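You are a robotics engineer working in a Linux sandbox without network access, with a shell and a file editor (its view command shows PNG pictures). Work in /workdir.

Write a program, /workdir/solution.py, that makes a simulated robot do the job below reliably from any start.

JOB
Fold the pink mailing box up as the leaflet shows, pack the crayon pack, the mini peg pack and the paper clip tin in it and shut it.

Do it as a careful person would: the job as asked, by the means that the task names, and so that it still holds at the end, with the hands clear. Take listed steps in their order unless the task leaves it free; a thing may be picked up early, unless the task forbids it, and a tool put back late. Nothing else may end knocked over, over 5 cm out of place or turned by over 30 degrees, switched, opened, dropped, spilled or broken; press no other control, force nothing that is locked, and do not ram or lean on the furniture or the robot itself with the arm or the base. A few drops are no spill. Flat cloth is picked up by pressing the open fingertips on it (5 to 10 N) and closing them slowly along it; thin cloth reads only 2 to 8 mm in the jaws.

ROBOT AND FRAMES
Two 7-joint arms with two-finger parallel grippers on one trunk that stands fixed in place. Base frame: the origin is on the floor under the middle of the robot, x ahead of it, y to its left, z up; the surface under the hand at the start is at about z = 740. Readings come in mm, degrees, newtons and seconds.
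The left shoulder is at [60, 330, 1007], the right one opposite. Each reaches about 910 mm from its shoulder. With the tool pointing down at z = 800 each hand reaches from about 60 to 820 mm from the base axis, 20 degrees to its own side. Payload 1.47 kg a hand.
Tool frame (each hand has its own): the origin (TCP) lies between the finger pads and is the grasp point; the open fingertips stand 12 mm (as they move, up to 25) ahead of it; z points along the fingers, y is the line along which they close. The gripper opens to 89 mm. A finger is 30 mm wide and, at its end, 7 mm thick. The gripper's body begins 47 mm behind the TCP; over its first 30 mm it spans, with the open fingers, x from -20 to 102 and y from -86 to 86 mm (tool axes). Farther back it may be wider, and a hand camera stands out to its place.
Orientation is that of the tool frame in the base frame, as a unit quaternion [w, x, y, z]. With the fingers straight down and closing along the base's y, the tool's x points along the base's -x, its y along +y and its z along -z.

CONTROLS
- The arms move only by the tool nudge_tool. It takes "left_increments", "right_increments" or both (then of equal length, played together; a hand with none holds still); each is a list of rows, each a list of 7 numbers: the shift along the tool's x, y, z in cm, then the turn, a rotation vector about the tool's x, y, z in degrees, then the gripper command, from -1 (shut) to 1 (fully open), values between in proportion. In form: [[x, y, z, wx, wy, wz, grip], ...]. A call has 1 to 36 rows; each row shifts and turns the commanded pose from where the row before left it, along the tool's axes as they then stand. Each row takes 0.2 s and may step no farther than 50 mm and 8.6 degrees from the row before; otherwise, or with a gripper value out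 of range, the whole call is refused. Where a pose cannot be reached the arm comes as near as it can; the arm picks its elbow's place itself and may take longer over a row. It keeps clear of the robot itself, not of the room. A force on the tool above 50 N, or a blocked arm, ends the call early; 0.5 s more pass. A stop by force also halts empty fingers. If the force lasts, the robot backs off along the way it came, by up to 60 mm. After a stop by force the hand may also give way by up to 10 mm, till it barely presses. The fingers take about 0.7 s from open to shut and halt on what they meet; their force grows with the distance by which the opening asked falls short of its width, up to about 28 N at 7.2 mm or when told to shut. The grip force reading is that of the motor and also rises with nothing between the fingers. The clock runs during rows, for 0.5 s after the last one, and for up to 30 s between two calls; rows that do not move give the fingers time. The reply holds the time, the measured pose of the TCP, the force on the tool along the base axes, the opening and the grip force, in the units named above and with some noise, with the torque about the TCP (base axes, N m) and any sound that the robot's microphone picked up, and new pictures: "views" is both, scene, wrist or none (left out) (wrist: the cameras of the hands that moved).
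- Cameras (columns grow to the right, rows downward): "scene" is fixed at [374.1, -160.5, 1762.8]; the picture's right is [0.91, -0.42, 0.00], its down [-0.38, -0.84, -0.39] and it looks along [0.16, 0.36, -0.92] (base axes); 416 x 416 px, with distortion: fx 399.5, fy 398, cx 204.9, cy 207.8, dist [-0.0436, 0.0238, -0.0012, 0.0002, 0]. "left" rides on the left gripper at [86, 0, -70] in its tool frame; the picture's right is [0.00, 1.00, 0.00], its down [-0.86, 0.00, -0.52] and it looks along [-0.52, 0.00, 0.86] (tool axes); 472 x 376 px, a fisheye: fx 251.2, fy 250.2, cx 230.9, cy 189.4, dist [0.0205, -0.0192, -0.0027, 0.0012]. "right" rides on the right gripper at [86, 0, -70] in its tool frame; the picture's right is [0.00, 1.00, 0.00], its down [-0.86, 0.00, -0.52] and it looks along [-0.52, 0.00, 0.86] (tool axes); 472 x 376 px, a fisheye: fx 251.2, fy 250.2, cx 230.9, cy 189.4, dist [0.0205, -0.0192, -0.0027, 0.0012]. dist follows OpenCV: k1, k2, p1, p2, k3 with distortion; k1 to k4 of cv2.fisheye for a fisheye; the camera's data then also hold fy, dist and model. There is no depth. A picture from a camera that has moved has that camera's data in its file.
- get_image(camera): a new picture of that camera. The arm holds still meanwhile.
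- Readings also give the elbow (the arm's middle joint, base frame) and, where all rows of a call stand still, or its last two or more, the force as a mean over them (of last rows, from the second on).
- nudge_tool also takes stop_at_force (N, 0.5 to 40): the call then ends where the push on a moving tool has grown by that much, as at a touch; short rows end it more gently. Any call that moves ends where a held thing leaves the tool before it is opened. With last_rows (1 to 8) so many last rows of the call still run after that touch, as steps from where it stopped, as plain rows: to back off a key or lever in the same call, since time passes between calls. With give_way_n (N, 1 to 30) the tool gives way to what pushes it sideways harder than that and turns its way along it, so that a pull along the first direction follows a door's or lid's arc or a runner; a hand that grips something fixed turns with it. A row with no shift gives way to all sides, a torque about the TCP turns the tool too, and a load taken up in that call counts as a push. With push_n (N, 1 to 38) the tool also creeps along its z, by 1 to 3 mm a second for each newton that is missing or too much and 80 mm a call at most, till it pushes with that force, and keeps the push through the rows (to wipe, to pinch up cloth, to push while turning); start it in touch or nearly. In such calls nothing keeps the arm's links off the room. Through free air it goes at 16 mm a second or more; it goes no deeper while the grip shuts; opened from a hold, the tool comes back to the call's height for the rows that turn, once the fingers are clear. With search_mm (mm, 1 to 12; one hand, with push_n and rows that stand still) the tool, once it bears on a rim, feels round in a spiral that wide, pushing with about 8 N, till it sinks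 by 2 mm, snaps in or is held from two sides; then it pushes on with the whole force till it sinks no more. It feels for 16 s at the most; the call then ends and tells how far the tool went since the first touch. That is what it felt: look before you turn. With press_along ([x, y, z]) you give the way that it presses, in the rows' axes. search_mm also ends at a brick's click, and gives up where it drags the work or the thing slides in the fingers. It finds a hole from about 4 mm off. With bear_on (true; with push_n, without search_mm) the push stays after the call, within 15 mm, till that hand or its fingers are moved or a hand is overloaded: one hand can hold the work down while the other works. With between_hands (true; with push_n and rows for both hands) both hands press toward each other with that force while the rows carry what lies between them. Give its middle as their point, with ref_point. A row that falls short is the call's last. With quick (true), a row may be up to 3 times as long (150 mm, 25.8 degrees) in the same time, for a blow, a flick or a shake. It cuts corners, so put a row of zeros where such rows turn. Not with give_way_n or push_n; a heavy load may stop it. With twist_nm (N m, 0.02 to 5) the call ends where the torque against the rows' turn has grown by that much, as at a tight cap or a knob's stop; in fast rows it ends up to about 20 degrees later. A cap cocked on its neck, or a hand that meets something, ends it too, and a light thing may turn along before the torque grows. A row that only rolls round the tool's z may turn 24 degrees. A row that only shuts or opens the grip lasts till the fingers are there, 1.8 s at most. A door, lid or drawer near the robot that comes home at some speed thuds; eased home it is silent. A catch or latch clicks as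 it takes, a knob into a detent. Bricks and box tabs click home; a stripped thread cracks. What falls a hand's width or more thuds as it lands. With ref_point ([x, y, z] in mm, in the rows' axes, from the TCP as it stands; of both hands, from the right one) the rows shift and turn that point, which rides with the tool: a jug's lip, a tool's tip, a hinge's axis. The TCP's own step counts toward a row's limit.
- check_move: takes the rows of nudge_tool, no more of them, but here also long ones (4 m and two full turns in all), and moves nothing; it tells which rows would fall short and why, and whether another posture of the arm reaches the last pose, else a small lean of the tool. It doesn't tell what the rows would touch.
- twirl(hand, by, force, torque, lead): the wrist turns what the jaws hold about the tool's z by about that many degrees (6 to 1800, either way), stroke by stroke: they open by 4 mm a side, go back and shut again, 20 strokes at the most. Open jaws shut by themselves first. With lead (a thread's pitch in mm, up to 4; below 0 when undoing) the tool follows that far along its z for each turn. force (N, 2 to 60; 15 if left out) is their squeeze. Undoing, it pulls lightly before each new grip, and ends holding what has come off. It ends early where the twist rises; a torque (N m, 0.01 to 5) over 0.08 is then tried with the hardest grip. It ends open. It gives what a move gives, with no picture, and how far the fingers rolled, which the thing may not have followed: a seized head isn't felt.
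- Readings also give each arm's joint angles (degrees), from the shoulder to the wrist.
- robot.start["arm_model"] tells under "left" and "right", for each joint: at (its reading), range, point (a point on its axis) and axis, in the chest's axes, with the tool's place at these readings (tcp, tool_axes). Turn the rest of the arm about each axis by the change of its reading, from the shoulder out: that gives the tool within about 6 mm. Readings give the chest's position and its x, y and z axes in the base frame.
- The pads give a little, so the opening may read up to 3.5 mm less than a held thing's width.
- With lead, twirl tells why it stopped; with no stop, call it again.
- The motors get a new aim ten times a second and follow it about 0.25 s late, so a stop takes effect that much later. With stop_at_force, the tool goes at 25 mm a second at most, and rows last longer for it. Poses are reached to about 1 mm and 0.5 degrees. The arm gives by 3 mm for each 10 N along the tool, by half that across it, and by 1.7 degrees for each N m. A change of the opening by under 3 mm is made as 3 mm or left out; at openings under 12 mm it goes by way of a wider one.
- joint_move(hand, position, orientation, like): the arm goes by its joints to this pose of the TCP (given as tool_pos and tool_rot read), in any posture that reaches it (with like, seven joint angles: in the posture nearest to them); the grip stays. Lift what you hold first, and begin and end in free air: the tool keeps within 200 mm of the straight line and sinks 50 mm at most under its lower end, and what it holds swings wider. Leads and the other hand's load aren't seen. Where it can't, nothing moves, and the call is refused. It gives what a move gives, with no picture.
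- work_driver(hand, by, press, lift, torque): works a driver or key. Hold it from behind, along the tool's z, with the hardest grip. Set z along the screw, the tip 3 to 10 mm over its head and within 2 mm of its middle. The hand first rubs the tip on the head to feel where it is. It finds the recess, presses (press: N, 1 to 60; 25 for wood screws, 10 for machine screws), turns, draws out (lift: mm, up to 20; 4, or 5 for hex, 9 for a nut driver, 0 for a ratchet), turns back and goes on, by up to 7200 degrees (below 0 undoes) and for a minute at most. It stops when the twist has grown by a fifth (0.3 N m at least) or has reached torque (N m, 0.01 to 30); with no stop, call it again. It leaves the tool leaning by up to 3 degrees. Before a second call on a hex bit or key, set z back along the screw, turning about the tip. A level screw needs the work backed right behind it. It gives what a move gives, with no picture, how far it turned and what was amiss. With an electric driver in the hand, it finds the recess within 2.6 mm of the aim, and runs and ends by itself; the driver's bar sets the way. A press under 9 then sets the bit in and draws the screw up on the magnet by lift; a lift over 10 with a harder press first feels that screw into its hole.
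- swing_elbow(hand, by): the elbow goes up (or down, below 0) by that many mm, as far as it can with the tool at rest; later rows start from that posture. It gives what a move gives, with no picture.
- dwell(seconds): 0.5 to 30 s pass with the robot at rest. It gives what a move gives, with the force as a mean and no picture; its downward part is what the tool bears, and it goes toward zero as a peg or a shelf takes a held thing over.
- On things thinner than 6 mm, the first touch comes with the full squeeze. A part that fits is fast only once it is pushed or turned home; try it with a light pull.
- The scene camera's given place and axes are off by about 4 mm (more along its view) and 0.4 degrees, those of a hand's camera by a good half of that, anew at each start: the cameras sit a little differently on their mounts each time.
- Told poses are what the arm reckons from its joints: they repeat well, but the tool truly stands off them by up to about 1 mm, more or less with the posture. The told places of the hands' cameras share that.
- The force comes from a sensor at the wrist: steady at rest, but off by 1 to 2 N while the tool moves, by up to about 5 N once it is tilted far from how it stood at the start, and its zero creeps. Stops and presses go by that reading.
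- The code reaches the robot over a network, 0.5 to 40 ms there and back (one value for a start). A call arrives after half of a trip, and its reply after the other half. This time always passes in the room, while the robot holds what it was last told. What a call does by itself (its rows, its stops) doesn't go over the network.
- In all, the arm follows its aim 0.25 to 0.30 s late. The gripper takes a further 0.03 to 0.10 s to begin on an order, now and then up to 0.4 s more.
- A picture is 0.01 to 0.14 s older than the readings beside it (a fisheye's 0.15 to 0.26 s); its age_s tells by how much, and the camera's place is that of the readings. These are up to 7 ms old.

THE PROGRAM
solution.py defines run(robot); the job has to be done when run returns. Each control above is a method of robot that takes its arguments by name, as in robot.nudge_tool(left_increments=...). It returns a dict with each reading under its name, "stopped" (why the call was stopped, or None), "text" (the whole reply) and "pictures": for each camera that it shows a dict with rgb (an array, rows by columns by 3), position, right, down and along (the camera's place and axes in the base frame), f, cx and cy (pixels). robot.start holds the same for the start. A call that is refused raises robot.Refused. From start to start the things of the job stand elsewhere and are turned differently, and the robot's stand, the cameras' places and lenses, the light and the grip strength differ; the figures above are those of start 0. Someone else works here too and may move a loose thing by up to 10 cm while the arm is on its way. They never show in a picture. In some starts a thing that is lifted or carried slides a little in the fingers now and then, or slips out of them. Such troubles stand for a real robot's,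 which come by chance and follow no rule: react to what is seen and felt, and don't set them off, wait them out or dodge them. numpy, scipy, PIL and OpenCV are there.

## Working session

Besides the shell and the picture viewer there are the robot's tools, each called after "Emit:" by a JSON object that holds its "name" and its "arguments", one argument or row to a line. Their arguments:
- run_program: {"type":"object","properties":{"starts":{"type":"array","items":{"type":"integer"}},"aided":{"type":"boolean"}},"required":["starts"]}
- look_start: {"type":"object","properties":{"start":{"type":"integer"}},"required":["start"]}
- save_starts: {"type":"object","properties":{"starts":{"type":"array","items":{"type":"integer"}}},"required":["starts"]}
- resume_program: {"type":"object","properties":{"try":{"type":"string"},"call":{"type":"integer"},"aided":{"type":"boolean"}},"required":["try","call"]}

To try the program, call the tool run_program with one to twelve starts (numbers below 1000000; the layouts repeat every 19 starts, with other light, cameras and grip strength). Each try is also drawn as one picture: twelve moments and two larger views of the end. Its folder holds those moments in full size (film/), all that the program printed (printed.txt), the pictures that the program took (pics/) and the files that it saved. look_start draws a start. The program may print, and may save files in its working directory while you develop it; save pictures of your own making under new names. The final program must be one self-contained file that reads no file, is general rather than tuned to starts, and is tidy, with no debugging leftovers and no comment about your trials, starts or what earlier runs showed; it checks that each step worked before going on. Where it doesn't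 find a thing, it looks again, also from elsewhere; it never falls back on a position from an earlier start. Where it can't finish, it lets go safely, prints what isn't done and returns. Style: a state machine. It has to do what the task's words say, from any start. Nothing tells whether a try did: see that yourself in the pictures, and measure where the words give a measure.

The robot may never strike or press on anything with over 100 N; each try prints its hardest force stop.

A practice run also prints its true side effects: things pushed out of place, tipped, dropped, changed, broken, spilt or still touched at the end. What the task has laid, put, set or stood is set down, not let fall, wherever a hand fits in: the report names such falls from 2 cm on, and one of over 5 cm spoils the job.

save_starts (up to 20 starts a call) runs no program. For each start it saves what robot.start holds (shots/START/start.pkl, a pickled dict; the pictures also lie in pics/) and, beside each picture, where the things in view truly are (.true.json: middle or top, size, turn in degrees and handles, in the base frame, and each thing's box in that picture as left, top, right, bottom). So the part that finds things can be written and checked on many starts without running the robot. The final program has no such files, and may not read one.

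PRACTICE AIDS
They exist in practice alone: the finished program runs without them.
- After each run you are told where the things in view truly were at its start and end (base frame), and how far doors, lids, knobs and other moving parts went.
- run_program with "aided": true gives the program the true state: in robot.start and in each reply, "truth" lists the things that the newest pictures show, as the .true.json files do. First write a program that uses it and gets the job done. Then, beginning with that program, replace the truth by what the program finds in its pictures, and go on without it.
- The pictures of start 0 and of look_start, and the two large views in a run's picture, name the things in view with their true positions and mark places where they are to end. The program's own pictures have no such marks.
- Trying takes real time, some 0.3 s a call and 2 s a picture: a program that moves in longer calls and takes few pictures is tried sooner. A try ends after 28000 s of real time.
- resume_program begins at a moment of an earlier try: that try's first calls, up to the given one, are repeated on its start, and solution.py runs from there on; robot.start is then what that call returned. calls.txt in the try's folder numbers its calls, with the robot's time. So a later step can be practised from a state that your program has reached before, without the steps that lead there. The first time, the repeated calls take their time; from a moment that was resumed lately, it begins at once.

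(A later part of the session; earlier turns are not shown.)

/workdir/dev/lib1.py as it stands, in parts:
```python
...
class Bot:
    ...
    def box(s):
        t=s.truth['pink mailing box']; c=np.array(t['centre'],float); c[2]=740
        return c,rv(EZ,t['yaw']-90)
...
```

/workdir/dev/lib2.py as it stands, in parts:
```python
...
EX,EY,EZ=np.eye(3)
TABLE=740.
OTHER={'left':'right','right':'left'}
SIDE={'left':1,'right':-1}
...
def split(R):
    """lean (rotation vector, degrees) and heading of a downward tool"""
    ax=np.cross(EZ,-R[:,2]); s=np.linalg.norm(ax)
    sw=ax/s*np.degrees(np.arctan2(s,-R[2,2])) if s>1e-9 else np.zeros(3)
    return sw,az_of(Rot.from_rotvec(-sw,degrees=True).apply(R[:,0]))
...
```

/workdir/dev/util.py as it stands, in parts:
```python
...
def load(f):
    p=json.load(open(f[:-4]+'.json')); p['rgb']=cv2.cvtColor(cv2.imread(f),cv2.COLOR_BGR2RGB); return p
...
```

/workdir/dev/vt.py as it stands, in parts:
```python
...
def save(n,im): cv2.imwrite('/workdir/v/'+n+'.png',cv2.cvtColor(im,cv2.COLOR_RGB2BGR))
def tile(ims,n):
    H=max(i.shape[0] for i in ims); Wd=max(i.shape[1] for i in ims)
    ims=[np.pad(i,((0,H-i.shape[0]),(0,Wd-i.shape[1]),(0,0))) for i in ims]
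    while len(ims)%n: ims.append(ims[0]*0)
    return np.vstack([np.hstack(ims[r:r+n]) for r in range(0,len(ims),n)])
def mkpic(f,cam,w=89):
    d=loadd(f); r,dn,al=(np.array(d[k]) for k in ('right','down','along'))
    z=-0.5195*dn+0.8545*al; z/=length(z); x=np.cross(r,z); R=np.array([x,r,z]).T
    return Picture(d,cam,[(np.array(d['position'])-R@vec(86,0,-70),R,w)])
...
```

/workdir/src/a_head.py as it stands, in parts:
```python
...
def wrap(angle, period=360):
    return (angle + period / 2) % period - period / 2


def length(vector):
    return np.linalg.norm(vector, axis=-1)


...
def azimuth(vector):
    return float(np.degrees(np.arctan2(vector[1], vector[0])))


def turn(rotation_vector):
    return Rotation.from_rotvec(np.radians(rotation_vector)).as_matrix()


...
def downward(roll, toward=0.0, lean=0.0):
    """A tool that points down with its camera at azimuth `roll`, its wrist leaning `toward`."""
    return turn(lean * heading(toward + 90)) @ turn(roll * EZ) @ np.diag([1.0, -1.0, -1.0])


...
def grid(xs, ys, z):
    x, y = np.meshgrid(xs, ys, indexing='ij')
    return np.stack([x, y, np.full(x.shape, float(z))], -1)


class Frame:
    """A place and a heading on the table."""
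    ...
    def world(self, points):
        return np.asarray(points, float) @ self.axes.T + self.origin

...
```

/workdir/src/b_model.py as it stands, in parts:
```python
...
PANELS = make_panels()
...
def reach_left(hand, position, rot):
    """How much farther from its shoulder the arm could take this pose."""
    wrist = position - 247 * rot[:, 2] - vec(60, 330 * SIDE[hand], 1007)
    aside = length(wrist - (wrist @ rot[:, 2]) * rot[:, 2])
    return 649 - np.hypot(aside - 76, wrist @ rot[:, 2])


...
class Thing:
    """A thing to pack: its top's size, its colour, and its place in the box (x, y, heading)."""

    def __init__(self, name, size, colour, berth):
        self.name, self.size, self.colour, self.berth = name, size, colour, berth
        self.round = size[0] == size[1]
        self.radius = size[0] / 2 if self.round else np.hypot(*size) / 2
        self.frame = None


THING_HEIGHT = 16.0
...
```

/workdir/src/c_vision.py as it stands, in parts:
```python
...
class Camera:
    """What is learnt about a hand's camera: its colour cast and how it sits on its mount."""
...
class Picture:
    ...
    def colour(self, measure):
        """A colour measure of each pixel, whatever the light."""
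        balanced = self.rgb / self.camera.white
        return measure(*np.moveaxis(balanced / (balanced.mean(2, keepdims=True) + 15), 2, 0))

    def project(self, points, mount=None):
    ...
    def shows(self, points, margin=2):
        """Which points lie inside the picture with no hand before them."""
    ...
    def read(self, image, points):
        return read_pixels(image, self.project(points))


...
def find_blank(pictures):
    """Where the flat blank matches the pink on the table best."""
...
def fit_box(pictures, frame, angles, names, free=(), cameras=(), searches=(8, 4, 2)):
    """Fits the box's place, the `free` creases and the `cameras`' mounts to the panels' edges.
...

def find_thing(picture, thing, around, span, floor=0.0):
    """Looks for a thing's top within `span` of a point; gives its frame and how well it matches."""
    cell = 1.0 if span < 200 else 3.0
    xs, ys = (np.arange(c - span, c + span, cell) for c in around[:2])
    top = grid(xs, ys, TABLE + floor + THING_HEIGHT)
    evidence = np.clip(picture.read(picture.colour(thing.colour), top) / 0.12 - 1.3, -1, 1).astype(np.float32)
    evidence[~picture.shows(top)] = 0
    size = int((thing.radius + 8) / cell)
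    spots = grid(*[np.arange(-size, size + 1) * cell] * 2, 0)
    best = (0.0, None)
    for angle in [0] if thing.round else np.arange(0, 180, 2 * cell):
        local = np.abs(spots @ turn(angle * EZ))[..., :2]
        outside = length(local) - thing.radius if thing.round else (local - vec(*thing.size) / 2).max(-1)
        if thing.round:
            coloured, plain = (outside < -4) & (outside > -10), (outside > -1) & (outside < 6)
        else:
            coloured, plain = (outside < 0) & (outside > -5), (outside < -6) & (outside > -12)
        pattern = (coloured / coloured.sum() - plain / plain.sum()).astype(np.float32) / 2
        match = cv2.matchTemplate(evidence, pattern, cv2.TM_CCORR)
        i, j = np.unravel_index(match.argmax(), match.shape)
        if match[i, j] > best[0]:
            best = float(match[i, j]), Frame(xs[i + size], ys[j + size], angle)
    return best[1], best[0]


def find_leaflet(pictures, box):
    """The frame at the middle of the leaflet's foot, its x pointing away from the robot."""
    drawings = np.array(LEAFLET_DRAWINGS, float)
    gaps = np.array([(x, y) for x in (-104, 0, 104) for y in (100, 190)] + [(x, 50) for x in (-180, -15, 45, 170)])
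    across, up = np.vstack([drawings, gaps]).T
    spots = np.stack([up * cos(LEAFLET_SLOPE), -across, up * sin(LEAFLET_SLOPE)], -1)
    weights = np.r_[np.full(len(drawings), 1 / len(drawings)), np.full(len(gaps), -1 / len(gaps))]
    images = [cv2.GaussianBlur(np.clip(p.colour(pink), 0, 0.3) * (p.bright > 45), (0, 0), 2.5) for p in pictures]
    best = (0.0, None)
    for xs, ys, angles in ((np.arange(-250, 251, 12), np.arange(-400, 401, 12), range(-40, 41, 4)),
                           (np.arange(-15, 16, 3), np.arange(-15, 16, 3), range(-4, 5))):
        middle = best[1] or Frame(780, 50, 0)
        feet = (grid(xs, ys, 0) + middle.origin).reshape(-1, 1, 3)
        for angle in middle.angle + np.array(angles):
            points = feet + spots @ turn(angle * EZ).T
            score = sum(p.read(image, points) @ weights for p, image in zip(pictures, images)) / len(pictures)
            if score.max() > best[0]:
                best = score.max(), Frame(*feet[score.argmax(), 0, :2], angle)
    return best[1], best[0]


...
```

```bash
cd /workdir; cat dev/fold2.py; echo -------; grep -n "def roll" -A75 runs/028_start11/solution.py
```

```text
class Job(Bot):
    def __init__(s,robot,m=1):
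        super().__init__(robot); s.m=m; s.F,s.K=('right','left') if m>0 else ('left','right'); s.locate(); s.prev={}
    def locate(s):
        t=s.truth['pink mailing box']; c=V(*t['centre'][:2]); th=t['yaw']-90
        ref={'right side':(0,86.5),'left side':(0,-86.5),'back wall':(-66.5,0),'front wall':(66.5,0)}
        names=[t['name'][17:] for t in s.last['truth']]
        P=[(ref[n],s.truth[n]['pivot'][:2]) for n in ref if n in names]+[((0,0),c)]
        if len(P)>=3:
            A=np.array([p[0] for p in P],float); Q=np.array([p[1] for p in P],float); a=A-A.mean(0); q=Q-Q.mean(0)
            th=np.degrees(np.arctan2((a[:,0]*q[:,1]-a[:,1]*q[:,0]).sum(),(a*q).sum()))
            c=Q.mean(0)-rv(EZ,th)[:2,:2]@A.mean(0)
        s.f=Frame(c,th,s.m)
    def log(s,h,tag,off=(0,0,24.4),full=False):
        t=s.truth['pink mailing box']; now=dict(x.split('=') for x in s.angles().split())
        ch=' '.join(k+'='+v for k,v in now.items() if full or s.prev.get(k)!=v); s.prev.update(now)
        print(s.n,int(s.last['clock']),tag,s.f.local(*s.pose(h),off),'F',s.f.B.T@s.force(h),ch,'@',*[int(x) for x in t['centre']],int(t['yaw']-90),t['tilt'] or '')
    def away(s,h):
        s.travel(h,V(430,SIDE[h]*320,900),down(SIDE[h]*60))
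    def hold(s,h,p,R,w=50,n=30):
        """press the card down at p"""
        low=max((R@V(x,y,0))[2]*-1 for x in (-15,15) for y in (-w/2-6,w/2+6))
        P,Q=s.f.pose(V(p[0],p[1],3+low),R,(0,0,tipz(w)))
        s.travel(h,P,Q,w,to=6)
        s.go(h,[(P-8*EZ,Q)],step=3,stop_at_force=3)
        s.go(h,[(None,None)]*5,push_n=n,bear_on=True,press_along=[float(x) for x in -Q.T@EZ])
    def scoop(s,h,hinge,out,L,phi,top=52,n=10,w=40):
        """lift a flat panel by its edge"""
        hinge=V(*hinge); out=V(*out); f=s.f; o=f.B@out
        R=lean(down(phi),az_of(out),6); off=(0,np.sign(R[:,1]@out)*w/2,tipz(w))
        P,Q=f.pose(hinge+out*(L+7),R,off)
        s.travel(h,P,Q,w,to=5)
        s.go(h,[(P-EZ*8,Q)],step=2,stop_at_force=2); s.log(h,'table',off)
        al=lambda a:[float(x) for x in Q.T@(-o*cosd(a)-EZ*sind(a))]
        s.go(h,[(s.cmd[h][0]-EZ*1.0,None)]+[(None,None)]*6,push_n=7,press_along=al(0)); s.log(h,'push',off)
        a0=0
        for a1 in np.linspace(0,top,4)[1:]:
            p0=s.cmd[h][0]
            way=[(p0+o*L*(cosd(a)-cosd(a0))+EZ*L*(sind(a)-sind(a0)),None) for a in np.linspace(a0,a1,7)[1:]]
            s.go(h,way,push_n=n,press_along=al((a0+a1)/2)); a0=a1
        s.log(h,'scoop',off)
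        R=lean(down(phi),az_of(out),22); off=(0,np.sign(R[:,1]@out)*15,tipz(30))
        rad=lambda a:out*cosd(a)+EZ*sind(a)
        s.go(h,[(s.cmd[h][0]+f.B@rad(top-20)*10,None)]+[f.pose(hinge+(L+9)*rad(a),R,off)+(30,) for a in (25,6)],step=10,ang=6); s.log(h,'rel',off)
        return R,off
    def fold(s,h,hinge,out,L,phi,top,wait):
        R,off=s.scoop(h,hinge,out,L,phi); hinge=V(*hinge); out=V(*out)
        rad=lambda a:out*cosd(a)+EZ*sind(a)
        def P(a,d=13): return s.f.pose(hinge+L*rad(a)+1.5*rad(a-90)+d*(R[:,2] if a<68 else -rad(a)),R,off)
        s.go(h,[P(a) for a in np.linspace(22,top,int((top-22)/9)+2)],step=8); s.log(h,'bent',off)
        s.dwell(wait)
        back=max(50,top*.45)
        s.go(h,[P(a) for a in np.linspace(top,back,7)]+[P(back,-12)],step=14); s.log(h,'rest',off)
    def side(s,sg,h,phi,hphi,top=130,wait=15):
        k=OTHER[h]; d=1 if hphi==180 else -1
        s.hold(k,(-35*d,-25*sg),lean(down(hphi),90+90*d,15)); s.locate()
        s.fold(h,(30*d,sg*86.5,1.5),(0,sg,0),52,phi,top,wait)
    def drag(s,h,sg,phi,goal):
        R=down(phi); p=(0,sg*86.5,20); off=(0,0,24.4)
        P,Q=s.f.pose((0,sg*94,20),R,off); s.travel(h,P,Q,50,to=0)
        s.go(h,[s.f.pose(p,R,off)+(0,)]+[(None,None)]*3); s.log(h,'grip')
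        f=s.f; dth=wrap(goal.theta-f.theta); n=int(max(abs(dth)/5,np.linalg.norm(goal.c-f.c)/15))+1
        s.go(h,[Frame(f.c+(goal.c-f.c)*t,f.theta+dth*t,s.m).pose(p,R,off) for t in np.arange(1,n+1)/n])
        s.go(h,[(None,None,50)]+[(None,None)]*2); s.locate(); s.log(h,'dragged'); s.J(h)
    def ear(s,sg,fr,top=150,wait=5):
        h=s.F if fr>0 else s.K; R=lean(down(90-90*fr),az_of(V(fr,sg)),24)
        corners=np.array([R@V(x,y,0) for x in (-15,15) for y in (-6.2,6.2)])
        def P(psi):
            d=V(fr*cosd(psi),-sg*sind(psi),0); n=V(-fr*sind(psi),-sg*cosd(psi),0)
            reach=np.max(corners@n)
            z=np.interp(psi,[20,70],[13,22]); r=np.interp(psi,[0,90],[40,38])
            return s.f.pose(V(fr*63.5,sg*(86.5+3),z)+r*d-n*(1.5+reach),R,(0,0,24.4))
        s.travel(h,*P(-25),0,to=0); s.J(h)
        s.go(h,[P(a) for a in np.linspace(-25,top,int((top+25)/8)+2)[1:]],step=10); s.log(h,'ear')
        s.dwell(wait)
        s.go(h,[P(a) for a in np.linspace(top,60,9)],step=12); s.log(h,'rest')
    def right_side(s,h,sg,phi):
        R=down(phi); P=lambda v:s.f.pose((0,sg*v,36),R,(0,0,24.4))
        s.travel(h,*P(118),0,z=80,to=0); s.go(h,[P(92.5),P(92.5)],step=6); s.log(h,'sidepush'); s.go(h,[P(108)],step=8); s.log(h,'siderest')
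    def front(s):
        h=s.F; f=s.f; rad=lambda a:V(cosd(a),0,sind(a))
        R,off=s.scoop(h,(123,0,1.5),(1,0,0),54,90,top=58,n=13); T=lambda a,z:f.pose((a,0,z),R,off)
        def P(b,d,deep=16):
            edge=V(66.5,0,1.5)+60*rad(b)+50.5*rad(b+d)+1.5*rad(b+d-90)
            return f.pose(edge+deep*(R[:,2] if b+d<66 else -rad(b+d)),R,off)
        s.go(h,[P(0,30),P(8,38),P(16,45)]+[P(b,50) for b in (24,32,40,50,60,70,80,88)],step=8); s.log(h,'up',off)
        s.dwell(3)
        s.go(h,[P(b,50) for b in (70,55,40)]+[T(135,100),T(135,125)],step=12); s.log(h,'rel',off)
    def roll(s,wp=8,pre=3):
        h=s.F; k=s.K; f=s.f; R0=down(90); sg=np.sign(R0[0,1]); v=28
        def G(a,z,w,lam): return f.pose((a,v,z),lean(R0,0,lam),(0,-sg*w/2,tipz(w)))+(w,)
        L=lambda t,w:s.log(h,t,(0,-sg*w/2,tipz(w)))
        s.go(h,[G(135,120,60,15),G(135,62,60,15)],step=20)
        s.go(h,[G(112,60,60,15),G(90,66,60,15),G(72,68,60,15)],step=8); L('in',60)
        for a,z in ((66,65),(62,62),(58,60),(53,58),(45,56),(33,53)):
            s.go(h,[G(a,z,60,15)],step=3); L('stroke',60)
        s.go(h,[G(31,53,w,15) for w in (54,48,42)],step=8); L('close',42)
        for gs in ((20,30,40),(50,60),(70,80,90)):
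            way=[]
            for g in gs:
                r=np.interp(g,[10,50],[31,35]); a=61-r*cosd(g)-1.5*sind(g); lam=np.interp(g,[10,60],[15,0]); z=58-r*sind(g)+1.5*cosd(g)
                w=max(13,(70-a)/cosd(lam))
                way+=[G(a,z,w,lam)]*2
            s.go(h,way,step=4); L('roll%d'%g,w); print('  w',round(w),s.last[h+'_width'],s.last[h+'_gripper_force'])
        R=lean(R0,90,20); P=lambda z:f.pose((63.5,v,z),R,(0,0,24.4))
        s.go(h,[P(20)]+[(None,None,wp)]*3,ang=5); s.log(h,'pinch'); print('  w',s.last[h+'_width'],s.last[h+'_gripper_force'],tab(s))
        R=lean(down(180),-150,22); P,Q=f.pose((63,-42,62),R,(0,0,24.4))
        s.go(k,[f.pose((-40,-10,75),lean(down(180),180,25),(0,0,24.4)),(P+EZ*12,Q)]); s.J(k)
        s.go(k,[(P-10*EZ,Q)],step=3,stop_at_force=3); s.log(k,'touch')
        if pre: s.go(h,[(s.cmd[h][0]-EZ*pre,None)]); print(s.force(h))
        for n in (14,20,26,32,38):
            r=s.go(k,[(None,None)]*4,push_n=n,bear_on=True,press_along=[float(x) for x in -Q.T@EZ]); print(n,s.force(k),s.force(h),tab(s))
            if 'click' in r['text']: break
        s.go(k,[(P+EZ*25,Q),f.pose((-40,-40,110),R,(0,0,24.4))])
        s.go(h,[(None,None,40)]*4); s.log(h,'open'); print(tab(s))
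-------
230:    def roll(s,wp=8,pre=3):
231-        h=s.F; k=s.K; f=s.f; R0=down(90); sg=np.sign(R0[0,1]); v=28
232-        def G(a,z,w,lam): return f.pose((a,v,z),lean(R0,0,lam),(0,-sg*w/2,tipz(w)))+(w,)
233-        L=lambda t,w:s.log(h,t,(0,-sg*w/2,tipz(w)))
234-        s.go(h,[G(140,120,66,15),G(140,78,66,15)],step=20)
235-        s.go(h,[G(112,80,66,15),G(85,88,66,15),G(60,86,66,15),G(44,76,66,15),G(34,64,66,15),G(31,54,66,15)]+[G(31,54,w,15) for w in (60,54,48,42)],step=8); L('close',42)
236-        for gs in ((20,30,40),(50,60,70,80,90)):
237-            way=[]
238-            for g in gs:
239-                r=np.interp(g,[10,50],[31,33]); a=62-r*cosd(g)-1.5*sind(g); lam=np.interp(g,[10,60],[15,0]); z=59-r*sind(g)+1.5*cosd(g)
240-                w=max(13,(70.5-a)/cosd(lam))
241-                way+=[G(a,z,w,lam)]*2
242-            s.go(h,way,step=4); L('roll%d'%g,w); print('  w',round(w),s.last[h+'_width'],s.last[h+'_gripper_force'])
243-        R=lean(R0,90,20); P=lambda z:f.pose((63.5,v,z),R,(0,0,24.4))
244-        s.go(h,[P(20)]+[(None,None,wp)]*3,ang=5); s.log(h,'pinch'); print('  w',s.last[h+'_width'],s.last[h+'_gripper_force'],tab(s))
245-        R=lean(down(180),-150,22); P,Q=f.pose((63,-42,62),R,(0,0,24.4))
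246-        s.go(k,[f.pose((-40,-10,75),lean(down(180),180,25),(0,0,24.4)),(P+EZ*12,Q)]); s.J(k)
247-        s.go(k,[(P-10*EZ,Q)],step=3,stop_at_force=3); s.log(k,'touch')
248-        if pre: s.go(h,[(s.cmd[h][0]-EZ*pre,None)]); print(s.force(h))
249-        for n in (8,14,20,26,32,38):
250-            r=s.go(k,[(None,None)]*4,push_n=n,bear_on=True,press_along=[float(x) for x in -Q.T@EZ]); print(n,s.force(k),s.force(h),tab(s))
251-            if 'click' in r['text']: break
252-        s.go(k,[(P+EZ*25,Q),f.pose((-40,-40,110),R,(0,0,24.4))])
253-        s.go(h,[(None,None,40)]*4); s.log(h,'open'); print(tab(s))
254-def run(robot):
255-    s=Job(robot); F,K=s.F,s.K; s.w[K]=0
256-    s.roll(8,3)
257-    s.away(F); s.away(K); s.log(F,'end',full=True); s.pic('scene')
```

```bash
cd /workdir; cat dev/lid.py; echo ------; cat dev/e7.py dev/e14.py dev/e15.py; cat dev/mk.sh; cat dev/vt.py
```

```text
rad=lambda a:V(-cosd(a),0,sind(a))
def hold_top(s):
    F=s.F; R=lean(down(90),0,55); P,Q=s.f.pose((63.5,0,57),R,(0,6.2*np.sign(R[0,1]),24.4))
    s.travel(F,P,Q,0,to=8); s.go(F,[(P-8*EZ,Q)],step=3,stop_at_force=3)
    s.go(F,[(None,None)]*4,push_n=18,bear_on=True,press_along=[float(x) for x in -Q.T@EZ]); s.locate(); s.log(F,'held'); s.J(F)
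def back(s):
    K=s.K; f=s.f; H=V(-66.5,0,1.5)
    def G(b): return f.pose(H+175.5*rad(b),lean(down(90),0,np.interp(b,[0,88],[-30,42])),(0,0,47))
    P,Q=G(0); s.travel(K,P-Q[:,2]*35,Q,26,to=0); s.go(K,[(P,Q)]+[(None,None,0)]*4); s.log(K,'pinch'); print(s.last[K+'_width'])
    for bs in ((5,10,20,30),(40,50,60),(70,80,88)):
        s.go(K,[G(b) for b in bs],step=20); s.log(K,'lift')
    s.dwell(2)
    s.go(K,[G(b) for b in (80,70,60,50)]+[(None,None,40)]*3,step=20); s.log(K,'open')
    s.go(K,[(s.cmd[K][0]-s.cmd[K][1][:,2]*50,None)]); s.log(K,'open')
def shut1(s):
    K=s.K; F=s.F; f=s.f; H=V(-66.5,0,1.5); sg=np.sign(down(90)[0,1])
    def T(p,w,lam=40): return f.pose(p,lean(down(90),180,lam),(0,sg*(w/2+6.2),tipz(w)))+(w,)
    s.go(K,[T((-240,0,230),0),T((-240,0,120),0),T((-215,0,75),0)]); s.J(K)
    def P1(b): return T(H+175.5*rad(b)+1.5*rad(b-90)+20*(lean(down(90),180,40)[:,2] if b<50 else -rad(b)),0)
    for bs in ((35,45,55,65),(75,85,90)):
        s.go(K,[P1(b) for b in bs],step=20); s.log(K,'back')
    def P2(l,r,w): return T(V(-66.5,0,55)+r*rad(90+l)+1.5*rad(l),w)
    for way in (((8,95,0),(16,85,0)),((22,75,20),(28,70,45),(34,66,70)),((40,66,70),(46,64,70)),((52,62,70),(58,60,70))):
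        s.go(K,[P2(*x) for x in way],step=10); s.log(K,'lid')
    s.go(F,[(s.cmd[F][0]+EZ*6,None)]*2+[(s.cmd[F][0]+f.B@V(70,0,15),None),f.pose((140,0,100),down(0),(-15,0,24.4))+(40,)]); s.log(K,'free'); s.J(F)
def shut2(s,al=26):
    K=s.K; F=s.F; f=s.f; sg=np.sign(down(90)[0,1]); R=lean(down(90),180,40); w=70
    def KP(al):
        a=-70+w*cosd(40); z=55+1.5/cosd(al)+(a+66.5)*np.tan(np.radians(al))
        z=max(z,z+6.2*(cosd(40)*np.tan(np.radians(al))-sind(40)))
        return f.pose((a,0,z),R,(0,sg*w/2,tipz(w)))
    s.go(K,[KP(a) for a in (30,al)],step=6); s.log(K,'lid')
    C=V(-66.5,0,55)+122*V(cosd(al),0,sind(al))
    def FP(d):
        t=C+45*V(cosd(d),0,-sind(d))+1.5*V(sind(d),0,cosd(d))
        return f.pose((t[0],0,max(58.5,t[2]-9)),down(0),(-15,0,tipz(40)))+(40,)
    P,Q,_=FP(10); s.go(F,[(P+f.B@V(12,0,0),Q),(P,Q)],step=20)
    dmax=np.degrees(np.arccos((56.5-1.5-C[0])/45))
    for ds in ((18,26,34,42),(50,58),(66,dmax)):
        s.go(F,[FP(d) for d in ds],step=5); s.log(F,'tuck',(-15,0,23.6))
    for a in (22,18,14):
        s.go(K,[KP(a)],step=3); s.log(K,'down'); print(s.force(F))
    s.go(F,[(s.cmd[F][0]+f.B@V(40,0,3),None)],step=10); s.log(K,'Fout')
    for a in (8,3):
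        s.go(K,[KP(a)],step=3); s.log(K,'down')
    s.go(K,[(s.cmd[K][0]-EZ*12,None)],step=2,stop_at_force=15); s.log(K,'home')
    s.dwell(6); s.log(K,'home')
    s.go(K,[(s.cmd[K][0]+EZ*12-f.B@EX*2,None)],step=2); s.log(K,'up')
    s.go(K,[(s.cmd[K][0]+EZ*70-f.B@EX*20,None)],step=10); s.log(K,'up')
    s.away(K); s.away(F); s.log(F,'away'); s.dwell(20); s.pic('scene'); s.log(F,'end',full=True)
------
def run(robot):
    s=Job(robot); F,K=s.F,s.K
    s.away('left'); s.away('right'); s.locate()
    s.hold(K,(0,55),lean(down(0),90,20),w=0); s.locate()
    s.fold(F,(0,-86.5,1.5),(0,-1,0),52,0,142,6)
    s.away(K)
    s.drag(F,-1,0,Frame((460,-40),-90))
    s.away(F)
    s.side(1,F,0,180,top=152,wait=6)
    s.ear(1,1); s.ear(-1,1)
    s.away(K)
    s.hold(F,(35,0),lean(down(0),0,15)); s.locate()
    s.ear(1,-1); s.ear(-1,-1)
    s.away(F); s.away(K)
    s.hold(K,(-34,0),lean(down(180),180,25),w=0); s.locate()
    s.right_side(F,1,0); s.right_side(F,-1,0)
    s.front(); s.roll()
    s.away(F); s.away(K); s.log(F,'end',full=True); s.pic('scene')
def run(robot):
    s=Job(robot); F,K=s.F,s.K
    s.hold(F,(-145,0),lean(down(0),0,18),w=0); s.locate()
    s.fold(K,(-203,81.4,1.5),(0,1,0),44.6,180,148,6)
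    s.fold(K,(-203,-81.4,1.5),(0,-1,0),44.6,180,152,6)
    s.fold(K,(-242,0,1.5),(-1,0,0),45,90,92,0.5)
    s.go(F,[(s.cmd[F][0]+EZ*70,None)])
    hold_top(s); back(s); shut1(s); shut2(s)
def run(robot):
    s=Job(robot); F,K=s.F,s.K; s.w[K]=30
    s.go(F,[(s.cmd[F][0]+EZ*70,None)]); s.pic('scene'); s.locate()
    hold_top(s); back(s); shut1(s); shut2(s)
#!/bin/bash
cd /workdir/dev; cat "$@" > /workdir/solution.py; python3 -m py_compile /workdir/solution.py && echo built
import glob,json,time,pickle,sys,os
for f in ('a_head','b_model','c_vision'): exec(open('/workdir/src/%s.py'%f).read())
np.set_printoptions(precision=1,suppress=True,linewidth=200)
def loadd(f):
    p=json.load(open(f[:-4]+'.json')); p['rgb']=cv2.cvtColor(cv2.imread(f),cv2.COLOR_BGR2RGB); return p
def save(n,im): cv2.imwrite('/workdir/v/'+n+'.png',cv2.cvtColor(im,cv2.COLOR_RGB2BGR))
def tile(ims,n):
    H=max(i.shape[0] for i in ims); Wd=max(i.shape[1] for i in ims)
    ims=[np.pad(i,((0,H-i.shape[0]),(0,Wd-i.shape[1]),(0,0))) for i in ims]
    while len(ims)%n: ims.append(ims[0]*0)
    return np.vstack([np.hstack(ims[r:r+n]) for r in range(0,len(ims),n)])
def mkpic(f,cam,w=89):
    d=loadd(f); r,dn,al=(np.array(d[k]) for k in ('right','down','along'))
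    z=-0.5195*dn+0.8545*al; z/=length(z); x=np.cross(r,z); R=np.array([x,r,z]).T
    return Picture(d,cam,[(np.array(d['position'])-R@vec(86,0,-70),R,w)])
def truth_frame(T):
    t=T['pink mailing box']; c=vec(*t['centre'][:2])
    ref={'right side':(0,86.5),'left side':(0,-86.5),'back wall':(-66.5,0),'front wall':(66.5,0),'lid':(-120,0),'lid flap':(-242,0),'wall top':(120,0),'inner wall':(126.5,0)}
    P=[(ref[n],T[n]['pivot'][:2]) for n in ref if n in T]+[((0,0),c)]
    A=np.array([p[0] for p in P],float); Q=np.array([p[1] for p in P],float); a=A-A.mean(0); q=Q-Q.mean(0)
    th=np.degrees(np.arctan2((a[:,0]*q[:,1]-a[:,1]*q[:,0]).sum(),(a*q).sum()))
    c=Q.mean(0)-turn(th*EZ)[:2,:2]@A.mean(0); return Frame(*c,th)
def err(f,t): return np.r_[t.local(f.origin)[:2],wrap(f.angle-t.angle)]
def dots(im,px,col,k=1):
    for p in px: cv2.circle(im,(int((p[0]+.5)*k),int((p[1]+.5)*k)),1,col,-1)
```

```bash
cd /workdir; cat dev/vt1.py | head -30; ls runs/036_start19/pics | tr '\n' ' '; python3 -c "
import json
T=json.load(open('runs/036_start19/truth.json'))
print(type(T),len(T))
x=T if isinstance(T,dict) else T[0]
print([k for k in x][:30])
"; python3 -c "
import json
T=json.load(open('/workdir/shots/3/pics/000_scene.true.json'))
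for t in (T if isinstance(T,list) else T['things']): print(str(t)[:260])
" 2>&1 | head -30; ls shots/3 shots/3/pics
```

```text
exec(open('vt.py').read())
ims=[]
for k in (19,25,29,40,50,71):
    d=f'/workdir/runs/036_start{k}/'; T=json.load(open(d+'truth.json'))['last']; tf=truth_frame(T)
    cams={h:Camera() for h in OTHER}; fs=sorted(glob.glob(d+'pics/*.png'))[3:]
    P=[mkpic(f,cams[f.split('_')[-1][:-4]]) for f in fs if 'scene' not in f]
    t0=time.time(); f=find_blank(P[:2]); t1=time.time()
    f2,_,n=fit_box(P[:2],f,{},list(PANELS),searches=(14,7,3)); t2=time.time()
    f3,_,n3=fit_box(P,f2,{},list(PANELS),cameras=list(cams.values())); t3=time.time()
    L,ls=find_leaflet(P[:2],f3); t4=time.time(); E,es=find_table_edge(P[:2])
    print(k,err(f,tf),err(f2,tf),n,err(f3,tf),n3,[c.mount for c in cams.values()],vec(t1-t0,t2-t1,t3-t2,t4-t3))
    print('   leaflet',L.origin,L.angle,round(ls,3),'edge',E.origin,E.angle,round(es,2))
    for p in P[:2]:
        im=p.data['rgb'].copy(); o,fl,px,nn=match_edges(p,place_panels(f3,{}),list(PANELS),2); dots(im,px,(0,0,255))
        a,u=np.array(LEAFLET_DRAWINGS+[(x,0) for x in range(-210,211,30)],float).T
        dots(im,p.project(L.world(np.stack([u*cos(LEAFLET_SLOPE),-a,u*sin(LEAFLET_SLOPE)],-1))),(0,255,0))
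        dots(im,p.project(E.world([(0,y,0) for y in range(-400,401,40)])),(255,0,0)); ims.append(im)
save('a',tile(ims,4))
000_left.json 000_left.png 000_right.json 000_right.png 000_scene.json 000_scene.png 005_left.json 005_left.png 006_right.json 006_right.png 007_scene.json 007_scene.png 009_right.json 009_right.png 011_right.json 011_right.png 014_right.json 014_right.png 016_right.json 016_right.png 020_left.json 020_left.png 022_left.json 022_left.png 025_left.json 025_left.png <class 'dict'> 2
['first', 'last']
{'name': 'pink mailing box', 'centre': [575.0, -143.0, 741.0], 'size': [173.0, 133.0, 3.0], 'yaw': 92.0, 'tilt': 0, 'foot_top_z': [740.0, 743.0], 'box': [177, 207, 267, 289]}
{'name': 'crayon pack', 'centre': [505.0, -380.0, 748.0], 'size': [92.0, 44.0, 16.0], 'yaw': -167.0, 'tilt': 0, 'foot_top_z': [740.0, 756.0], 'box': [272, 170, 287, 175]}
{'name': 'pink mailing box inside', 'top': [573.0, -143.0, 743.0], 'size': [146.0, 96.0], 'yaw': 92.0}
{'name': 'mini peg pack', 'centre': [512.0, 80.0, 748.0], 'size': [62.0, 40.0, 16.0], 'yaw': 168.0, 'tilt': 0, 'foot_top_z': [740.0, 756.0], 'box': [183, 326, 224, 365]}
{'name': 'paper clip tin', 'centre': [637.0, -360.0, 748.0], 'size': [48.0, 48.0, 16.0], 'yaw': 62.0, 'tilt': 0, 'foot_top_z': [740.0, 756.0], 'box': [227, 160, 247, 179]}
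{'name': 'pink mailing box left lid wing', 'centre': [394.0, -251.0, 741.0], 'handles': [[382.0, -269.0, 741.0]], 'moves': 'turns', 'axis': [-1.0, -0.04, 0.0], 'pivot': [396.0, -231.0, 741.0], 'now': 0.0, 'shut_open': [90.0, 0.0], 'box': [334, 241, 342, 252]}
{'name': 'pink mailing box left back ear', 'centre': [486.0, -259.0, 741.0], 'handles': [[463.0, -249.0, 741.0]], 'moves': 'turns', 'axis': [-0.04, 1.0, 0.0], 'pivot': [516.0, -259.0, 741.0], 'now': 0.0, 'shut_open': [90.0, 0.0], 'box': [265, 214, 283, 230]}
{'name': 'pink mailing box right lid wing', 'centre': [387.0, -48.0, 741.0], 'handles': [[373.0, -31.0, 741.0]], 'moves': 'turns', 'axis': [1.0, 0.04, 0.0], 'pivot': [390.0, -67.0, 741.0], 'now': 0.0, 'shut_open': [90.0, 0.0], 'box': [265, 297, 322, 335]}
{'name': 'pink mailing box right back ear', 'centre': [478.0, -33.0, 741.0], 'handles': [[456.0, -38.0, 741.0]], 'moves': 'turns', 'axis': [-0.04, 1.0, 0.0], 'pivot': [507.0, -31.0, 741.0], 'now': 0.0, 'shut_open': [90.0, 0.0], 'box': [227, 289, 264, 317]}
{'name': 'pink mailing box left side', 'centre': [579.0, -256.0, 741.0], 'moves': 'turns', 'axis': [-1.0, -0.04, 0.0], 'pivot': [578.0, -229.0, 741.0], 'now': -0.0, 'shut_open': [90.0, 0.0], 'box': [212, 192, 268, 225]}
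{'name': 'pink mailing box lid', 'centre': [394.0, -149.0, 741.0], 'moves': 'turns', 'axis': [-0.04, 1.0, 0.0], 'pivot': [455.0, -147.0, 741.0], 'now': -0.0, 'shut_open': [90.0, 0.0], 'box': [264, 250, 345, 320]}
{'name': 'pink mailing box back wall', 'centre': [482.0, -146.0, 741.0], 'moves': 'turns', 'axis': [-0.04, 1.0, 0.0], 'pivot': [508.0, -145.0, 741.0], 'now': -0.0, 'shut_open': [90.0, 0.0], 'box': [237, 226, 282, 298]}
{'name': 'pink mailing box lid flap', 'centre': [310.0, -152.0, 741.0], 'handles': [[295.0, -153.0, 741.0]], 'moves': 'turns', 'axis': [-0.04, 1.0, 0.0], 'pivot': [332.0, -151.0, 741.0], 'now': 0.0, 'shut_open': [90.0, 0.0], 'box': [326, 256, 364, 321]}
{'name': 'pink mailing box right side', 'centre': [571.0, -29.0, 741.0], 'moves': 'turns', 'axis': [1.0, 0.04, 0.0], 'pivot': [572.0, -56.0, 741.0], 'now': -0.0, 'shut_open': [90.0, 0.0], 'box': [167, 266, 236, 310]}
{'name': 'pink mailing box left front ear', 'centre': [671.0, -252.0, 741.0], 'handles': [[694.0, -241.0, 741.0]], 'moves': 'turns', 'axis': [0.04, -1.0, 0.0], 'pivot': [642.0, -254.0, 741.0], 'now': -0.0, 'shut_open': [90.0, 0.0], 'box': [189, 188, 220, 207]}
{'name': 'pink mailing box right front ear', 'centre': [663.0, -26.0, 741.0], 'handles': [[686.0, -30.0, 741.0]], 'moves': 'turns', 'axis': [0.04, -1.0, 0.0], 'pivot': [634.0, -27.0, 741.0], 'now': -0.0, 'shut_open': [90.0, 0.0], 'box': [143, 258, 177, 286]}
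shots/3:
pics
start.pkl

shots/3/pics:
000_left.json
000_left.png
000_left.true.json
000_right.json
000_right.png
000_right.true.json
000_scene.json
000_scene.png
000_scene.true.json
```

```bash
cd /workdir/dev; cat > vt2.py <<'E'
exec(open('vt.py').read())
TH=[Thing('crayon pack',(92,44),teal,0),Thing('mini peg pack',(62,40),yellow,0),Thing('paper clip tin',(48,48),purple,0)]
ims=[]
for k in (19,25,29,40,50,71):
    d=f'/workdir/runs/036_start{k}/'; T=json.load(open(d+'truth.json'))['last']
    cams={h:Camera() for h in OTHER}; fs=sorted(glob.glob(d+'pics/*.png'))[3:]
    P=[mkpic(f,cams[f.split('_')[-1][:-4]]) for f in fs if 'scene' not in f]
    for th in TH:
        t=T[th.name]; c=vec(*t['centre']); out=[]
        for p in P[:2]:
            t0=time.time(); f,s=find_thing(p,th,vec(550,0),600); 
            out.append('%4.0f %.2f'%(length(f.origin[:2]-c[:2]),s) if f else 'none')
        p=min(P[2:],key=lambda p:length(p.eye-c))
        f,s=find_thing(p,th,c,130)
        print(k,th.name[:6],c[:2],out,'| hover',f.origin[:2]-c[:2],round(wrap(f.angle-t['yaw'],180)),round(s,2),round(time.time()-t0,2))
        u=p.project(c).astype(int); im=np.pad(p.data['rgb'],((70,70),(70,70),(0,0)))[u[1]:u[1]+140,u[0]:u[0]+140]; ims.append(im)
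save('a',tile(ims,9))
E
python3 vt2.py
```

```text
19 crayon [613. -31.] ['   3 0.32', '   9 0.42'] | hover [4. 1.] 0 0.83 0.85
19 mini p [613. 440.] ['   5 0.73', ' 669 0.25'] | hover [ 0. -3.] 0 0.78 0.74
19 paper  [ 534. -143.] ['   5 0.78', '   6 0.87'] | hover [1. 0.] -88 1.0 0.43
25 crayon [ 665. -104.] ['  76 0.27', '   7 0.55'] | hover [ 6. -3.] 0 0.83 0.82
25 mini p [512. 443.] ['   1 0.65', ' 231 0.25'] | hover [1. 1.] 0 0.86 0.65
25 paper  [ 594. -291.] ['   9 0.66', '   6 0.94'] | hover [ 3. -3.] -62 0.88 0.33
29 crayon [ 502. -369.] [' 185 0.24', '   3 0.62'] | hover [ 2. -2.] -1 0.78 0.55
29 mini p [571. 352.] ['   1 0.75', '  64 0.33'] | hover [ 2. -3.] -1 0.84 0.53
29 paper  [ 641. -339.] ['   9 0.59', '   4 0.94'] | hover [ 3. -2.] -34 0.92 0.29
40 crayon [ 728. -230.] [' 107 0.24', '   2 0.51'] | hover [5. 1.] 0 0.84 0.69
40 mini p [802. 112.] ['   1 0.59', ' 640 0.28'] | hover [0. 1.] 4 0.68 0.59
40 paper  [769. -43.] [' 541 0.23', '   8 0.73'] | hover [3. 2.] 22 1.0 0.36
50 crayon [ 574. -441.] [' 157 0.24', '   0 0.60'] | hover [2. 1.] 0 0.77 0.73
50 mini p [645. 289.] ['   2 0.78', '   4 0.35'] | hover [ 2. -1.] -1 0.86 0.61
50 paper  [ 749. -334.] [' 385 0.22', '   3 0.90'] | hover [ 2. -1.] -41 0.82 0.36
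71 crayon [ 671. -168.] [' 163 0.24', '   5 0.52'] | hover [1. 0.] 0 0.84 0.67
71 mini p [587. 368.] ['   4 0.72', ' 398 0.28'] | hover [0. 3.] 0 0.77 0.47
71 paper  [ 610. -335.] ['  11 0.64', '   1 0.94'] | hover [-2.  0.] 65 1.0 0.39
```

View /workdir/v/a.png

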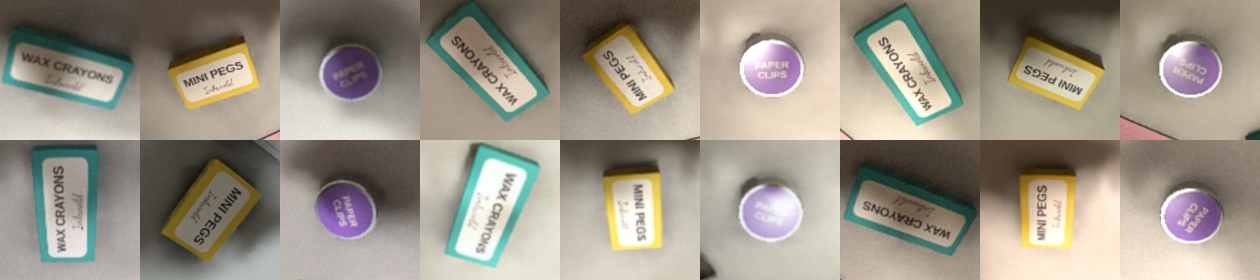

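```bash
cd /workdir/dev; cat > vt3.py <<'E'
exec(open('vt.py').read())
TH=[Thing('crayon pack',(92,44),teal,0),Thing('mini peg pack',(62,40),yellow,0),Thing('paper clip tin',(48,48),purple,0)]
acc={t.name:[] for t in TH}
for k in (19,25,29,40,50,71):
    d=f'/workdir/runs/036_start{k}/'; T=json.load(open(d+'truth.json'))['last']
    cams={h:Camera() for h in OTHER}; fs=sorted(glob.glob(d+'pics/*.png'))[3:]
    P=[mkpic(f,cams[f.split('_')[-1][:-4]]) for f in fs if 'scene' not in f]
    for th in TH:
        t=T[th.name]; c=vec(*t['centre']); p=min(P[2:],key=lambda p:length(p.eye-c))
        f,s=find_thing(p,th,c,130); f=Frame(*f.origin[:2],t['yaw'])
        E=p.colour(th.colour); out=[]
        for ax in (0,1):
            u=np.arange(-60,60.1,.5); pts=np.zeros((len(u),9,3)); pts[:,:,ax]=u[:,None]; pts[:,:,1-ax]=np.linspace(-6,6,9); pts[...,2]=16
            v=p.read(E,f.world(pts)).mean(1); m=v>v.max()*.5; e=u[1:][m[1:]!=m[:-1]]-.25
            out.append(str(e)+' max %.2f mid %.2f out %.2f'%(v.max(),v[120],v[0]))
        print(k,th.name[:6],*out)
E
python3 vt3.py | sort -k2,2 -s
```

```text
19 crayon [-45.2 -40.8  41.2  45.2] max 0.55 mid -0.15 out -0.06 [-21.8 -16.8  14.8  25.2] max 0.53 mid -0.15 out 0.01
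25 crayon [-46.2 -41.8  40.8  46.2] max 0.59 mid -0.08 out 0.01 [-23.2 -15.2  15.8  21.8] max 0.54 mid -0.07 out -0.08
29 crayon [-44.8 -40.8  39.8  45.8] max 0.64 mid -0.02 out 0.01 [-22.2 -14.8  15.8  21.8] max 0.62 mid -0.01 out -0.01
40 crayon [-45.8 -42.2  40.8  47.8] max 0.63 mid -0.06 out -0.00 [-21.8 -15.8  15.8  21.8] max 0.59 mid -0.07 out 0.00
50 crayon [-47.8 -40.8  41.8  45.2] max 0.57 mid 0.00 out -0.01 [-22.2 -15.2  15.8  21.2] max 0.57 mid 0.01 out -0.00
71 crayon [-45.8 -41.2  40.8  45.2] max 0.55 mid -0.29 out -0.04 [-24.8 -14.8  16.8  21.8] max 0.58 mid -0.27 out -0.20
19 mini p [-30.2 -26.8  26.8  30.2] max 0.52 mid 0.01 out 0.01 [-19.8 -15.2  12.8  23.2] max 0.76 mid 0.01 out -0.00
25 mini p [-30.2 -28.2  28.8  36.2] max 0.71 mid 0.01 out -0.02 [-21.8 -14.2  14.8  20.2] max 0.63 mid 0.00 out 0.00
29 mini p [-30.2 -27.2  27.8  31.8] max 0.58 mid -0.00 out 0.00 [-23.8 -13.8  14.8  19.2] max 0.72 mid -0.01 out 0.11
40 mini p [-31.2 -26.8  27.8  31.2] max 0.64 mid 0.08 out 0.03 [-20.8 -12.8  14.8  20.8] max 0.70 mid 0.09 out 0.08
50 mini p [-35.2 -27.8] max 0.66 mid -0.06 out 0.10 [-19.8 -14.2  14.8  20.8] max 0.54 mid -0.07 out -0.01
71 mini p [26.8 35.2] max 0.75 mid -0.03 out -0.06 [-19.2 -13.8  13.8  19.8] max 0.63 mid -0.03 out -0.07
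19 paper  [-19.8  -6.8  11.8  20.2] max 0.49 mid 0.16 out 0.01 [-20.2  -6.8  -1.2   1.2   6.8  19.8] max 0.47 mid 0.29 out 0.01
25 paper  [-19.2 -12.2   5.8   6.2   9.2  20.2] max 0.49 mid 0.20 out 0.00 [-19.8  -4.8  -1.2   2.8   7.2  19.8] max 0.43 mid 0.27 out 0.01
29 paper  [-19.8  -5.8  -2.8  -1.8] max 0.47 mid 0.20 out 0.01 [-20.8  -6.8  -0.8   0.8   7.2  19.8] max 0.51 mid 0.27 out -0.00
40 paper  [-20.8 -11.2  -7.8   7.8   8.2  20.2] max 0.55 mid 0.31 out -0.24 [-20.2  -4.8  -1.8   3.2   6.8  21.2] max 0.57 mid 0.44 out -0.01
50 paper  [-20.2  -5.8  13.8  20.2] max 0.32 mid 0.13 out 0.00 [-21.2  -6.2  -1.8   0.2  10.8  20.2] max 0.31 mid 0.16 out 0.01
71 paper  [-20.8  -7.2  -4.2   0.2   4.8   6.2   9.2  19.8] max 0.52 mid 0.26 out -0.10 [-19.8  -6.2  -2.2   1.8   5.8  19.8] max 0.50 mid 0.39 out -0.08
```

```bash
cd /workdir; python3 - <<'E'
import re
s=open('src/c_vision.py').read()
a=s.index('def find_thing'); b=s.index('def find_leaflet')
s=s[:a]+'''def find_thing(picture, thing, around, span, height=THING_HEIGHT):
    """Looks for a thing's top within `span` of a point; gives its frame and how well it matches."""
    cell = 1.0 if span < 200 else 2.5
    size = int((thing.radius + 15) / cell)
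    xs, ys = (c + np.arange(-int(span / cell) - size, int(span / cell) + size + 1) * cell for c in around[:2])
    top = grid(xs, ys, TABLE + height)
    evidence = np.clip(picture.read(picture.colour(thing.colour), top) / 0.4, 0.1, 1) * picture.shows(top)
    spots = grid(*[np.arange(-size, size + 1) * cell] * 2, 0)
    best = (0.0, None)
    for angle in [0] if thing.round else np.arange(0, 180, 2 * cell):
        local = np.abs(spots @ turn(angle * EZ))[..., :2]
        if thing.round:
            outside = length(local) - thing.label[0] / 2
            bands = (outside > -5) & (outside < 0), (outside > 0) & (outside < 5), (outside > 8) & (outside < 14)
        else:
            outside, off_label = ((local - vec(*extent) / 2).max(-1) for extent in (thing.size, thing.label))
            bands = (off_label > 0) & (outside < 0), (off_label > -5) & (off_label < 0), (outside > 8) & (outside < 14)
        pattern = sum(weight * band / band.sum() for weight, band in zip((1, -0.7, -0.5), bands))
        match = cv2.matchTemplate(evidence.astype(np.float32), pattern.astype(np.float32), cv2.TM_CCORR)
        i, j = np.unravel_index(match.argmax(), match.shape)
        if match[i, j] > best[0]:
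            best = float(match[i, j]), Frame(xs[i + size], ys[j + size], angle)
    return best[1], best[0]


'''+s[b:]
s=s.replace('def find_leaflet(pictures, box):','def find_leaflet(pictures):')
open('src/c_vision.py','w').write(s)
s=open('src/b_model.py').read()
s=s.replace('''    """A thing to pack: its top's size, its colour, and its place in the box (x, y, heading)."""

    def __init__(self, name, size, colour, berth):
        self.name, self.size, self.colour, self.berth = name, size, colour, berth
''','''    """A thing to pack: the sizes of its top and its label, its colour, and its place across the box."""

    def __init__(self, name, size, label, colour, berth):
        self.name, self.size, self.label, self.colour, self.berth = name, size, label, colour, berth
''')
open('src/b_model.py','w').write(s)
E
cd dev; sed -i "s/^TH=.*/TH=[Thing('crayon pack',(92,44),(82,31),teal,0),Thing('mini peg pack',(62,40),(55,28.5),yellow,0),Thing('paper clip tin',(48,48),(40,40),purple,0)]/" vt2.py
python3 - <<'E'
s=open('/workdir/dev/vt2.py').read()
s=s.replace("    for th in TH:","    f=find_blank(P[:2]); f,_,n=fit_box(P[:2],f,{},list(PANELS),searches=(14,7,3)); fit_box(P,f,{},list(PANELS),cameras=list(cams.values()))\n    for th in TH:")
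open('/workdir/dev/vt2.py','w').write(s)
E
python3 vt2.py
```

```text
19 crayon [613. -31.] ['   6 0.30', '   7 0.40'] | hover [ 2. -4.] -2 0.67 1.23
19 mini p [613. 440.] ['   3 0.62', '1071 0.13'] | hover [ 1. -3.] 0 0.67 1.08
19 paper  [ 534. -143.] ['   7 0.50', '   5 0.56'] | hover [-1. -5.] -88 0.76 0.62
25 crayon [ 665. -104.] ['   8 0.12', '   1 0.53'] | hover [ 3. -4.] 0 0.75 1.18
25 mini p [512. 443.] ['   5 0.54', '1028 0.14'] | hover [2. 4.] 2 0.66 1.04
25 paper  [ 594. -291.] ['   9 0.44', '   2 0.59'] | hover [ 0. -5.] -62 0.58 0.51
29 crayon [ 502. -369.] ['  12 0.26', '   2 0.65'] | hover [-1.  1.] -1 0.76 1.16
29 mini p [571. 352.] ['   2 0.60', '  25 0.16'] | hover [ 1. -2.] -1 0.7 1.04
29 paper  [ 641. -339.] ['  13 0.36', '   4 0.58'] | hover [0. 0.] -34 0.58 0.57
40 crayon [ 728. -230.] ['  40 0.08', '   3 0.51'] | hover [4. 0.] 0 0.72 1.1
40 mini p [802. 112.] ['   2 0.47', ' 939 0.12'] | hover [-2.  1.] 0 0.59 0.78
40 paper  [769. -43.] [' 859 0.04', '   2 0.45'] | hover [ 2. -1.] 22 0.76 0.55
50 crayon [ 574. -441.] [' 471 0.02', '   4 0.57'] | hover [ 0. -3.] 0 0.69 1.39
50 mini p [645. 289.] ['   3 0.58', '   6 0.22'] | hover [2. 0.] -1 0.72 1.27
50 paper  [ 749. -334.] [' 544 0.05', '   4 0.58'] | hover [-1. -4.] -41 0.44 0.64
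71 crayon [ 671. -168.] ['   9 0.10', '   1 0.55'] | hover [0. 2.] 0 0.75 1.42
71 mini p [587. 368.] ['   2 0.59', '  14 0.32'] | hover [1. 2.] 0 0.61 1.22
71 paper  [ 610. -335.] ['   8 0.48', '   2 0.63'] | hover [-2.  2.] 65 0.72 0.66
```

```bash
cd /workdir/dev; cat > lay.py <<'E'
exec(open('vt.py').read())
def layout(k):
    T={}
    for c in ('scene','left','right'):
        for t in json.load(open(f'/workdir/shots/{k}/pics/000_{c}.true.json')): T[t['name'].replace('pink mailing box ','')]=t
    return T
if __name__=='__main__':
  for k in range(19):
    T=layout(k); b=T['pink mailing box']; s='%2d box %4d %4d %4d'%(k,*b['centre'][:2],wrap(b['yaw']-90))
    for n in ('crayon pack','mini peg pack','paper clip tin'):
        if n not in T: s+=' | ?'; continue
        c=vec(*T[n]['centre']); c[2]=768; r,h=max((reach_left(h,c,downward(0)),h) for h in OTHER)
        s+=' | %4d %4d %4d %s%4d'%(c[0],c[1],wrap(T[n]['yaw']-azimuth(c-vec(60,330*SIDE[h],0)),180),h[0],r)
    print(s,[n for n in T if 'leaf' in n])
E
python3 lay.py; grep -h "STOP" ../runs/*/printed.txt | sed 's/[0-9.]\+/N/g' | sort | uniq -c | sort -rn | head -8 | cut -c1-260
```

```text
      8 STOP right stopped in row N (right hand): the force on the tool changed by as much as was asked; the commanded pose now lies on the row's line, as far along as the tool got
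      2    STOP stopped in row N (right hand): the held thing left the tool; the commanded pose is now the measured one
      2    STOP stopped in row N (right hand): the force on the tool passed its limit at N N (the readings are from after the stop) (hand on the other arm); the commanded pose is now the measured one
      2    STOP stopped in row N (left hand): the held thing left the tool; the commanded pose is now the measured one
      1 STOP left stopped in row N (left hand): the arm was blocked (forearm on something outside); the commanded pose is now the measured one
      1    STOP stopped in row N (right hand): the arm was blocked; the commanded pose is now the measured one
      1    STOP stopped in row N (right hand): the arm was blocked (hand on the other arm); the commanded pose is now the measured one
      1    STOP stopped in row N (left hand): the force on the tool passed its limit at N N (the readings are from after the stop); the commanded pose is now the measured oneTraceback (most recent call last):
  File "/workdir/dev/lay.py", line 9, in <module>
    T=layout(k); b=T['pink mailing box']; s='%2d box %4d %4d %4d'%(k,*b['centre'][:2],wrap(b['yaw']-90))
  File "/workdir/dev/lay.py", line 5, in layout
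    for t in json.load(open(f'/workdir/shots/{k}/pics/000_{c}.true.json')): T[t['name'].replace('pink mailing box ','')]=t
                                                                              ~^^^^^^^^
TypeError: string indices must be integers, not 'str'
```

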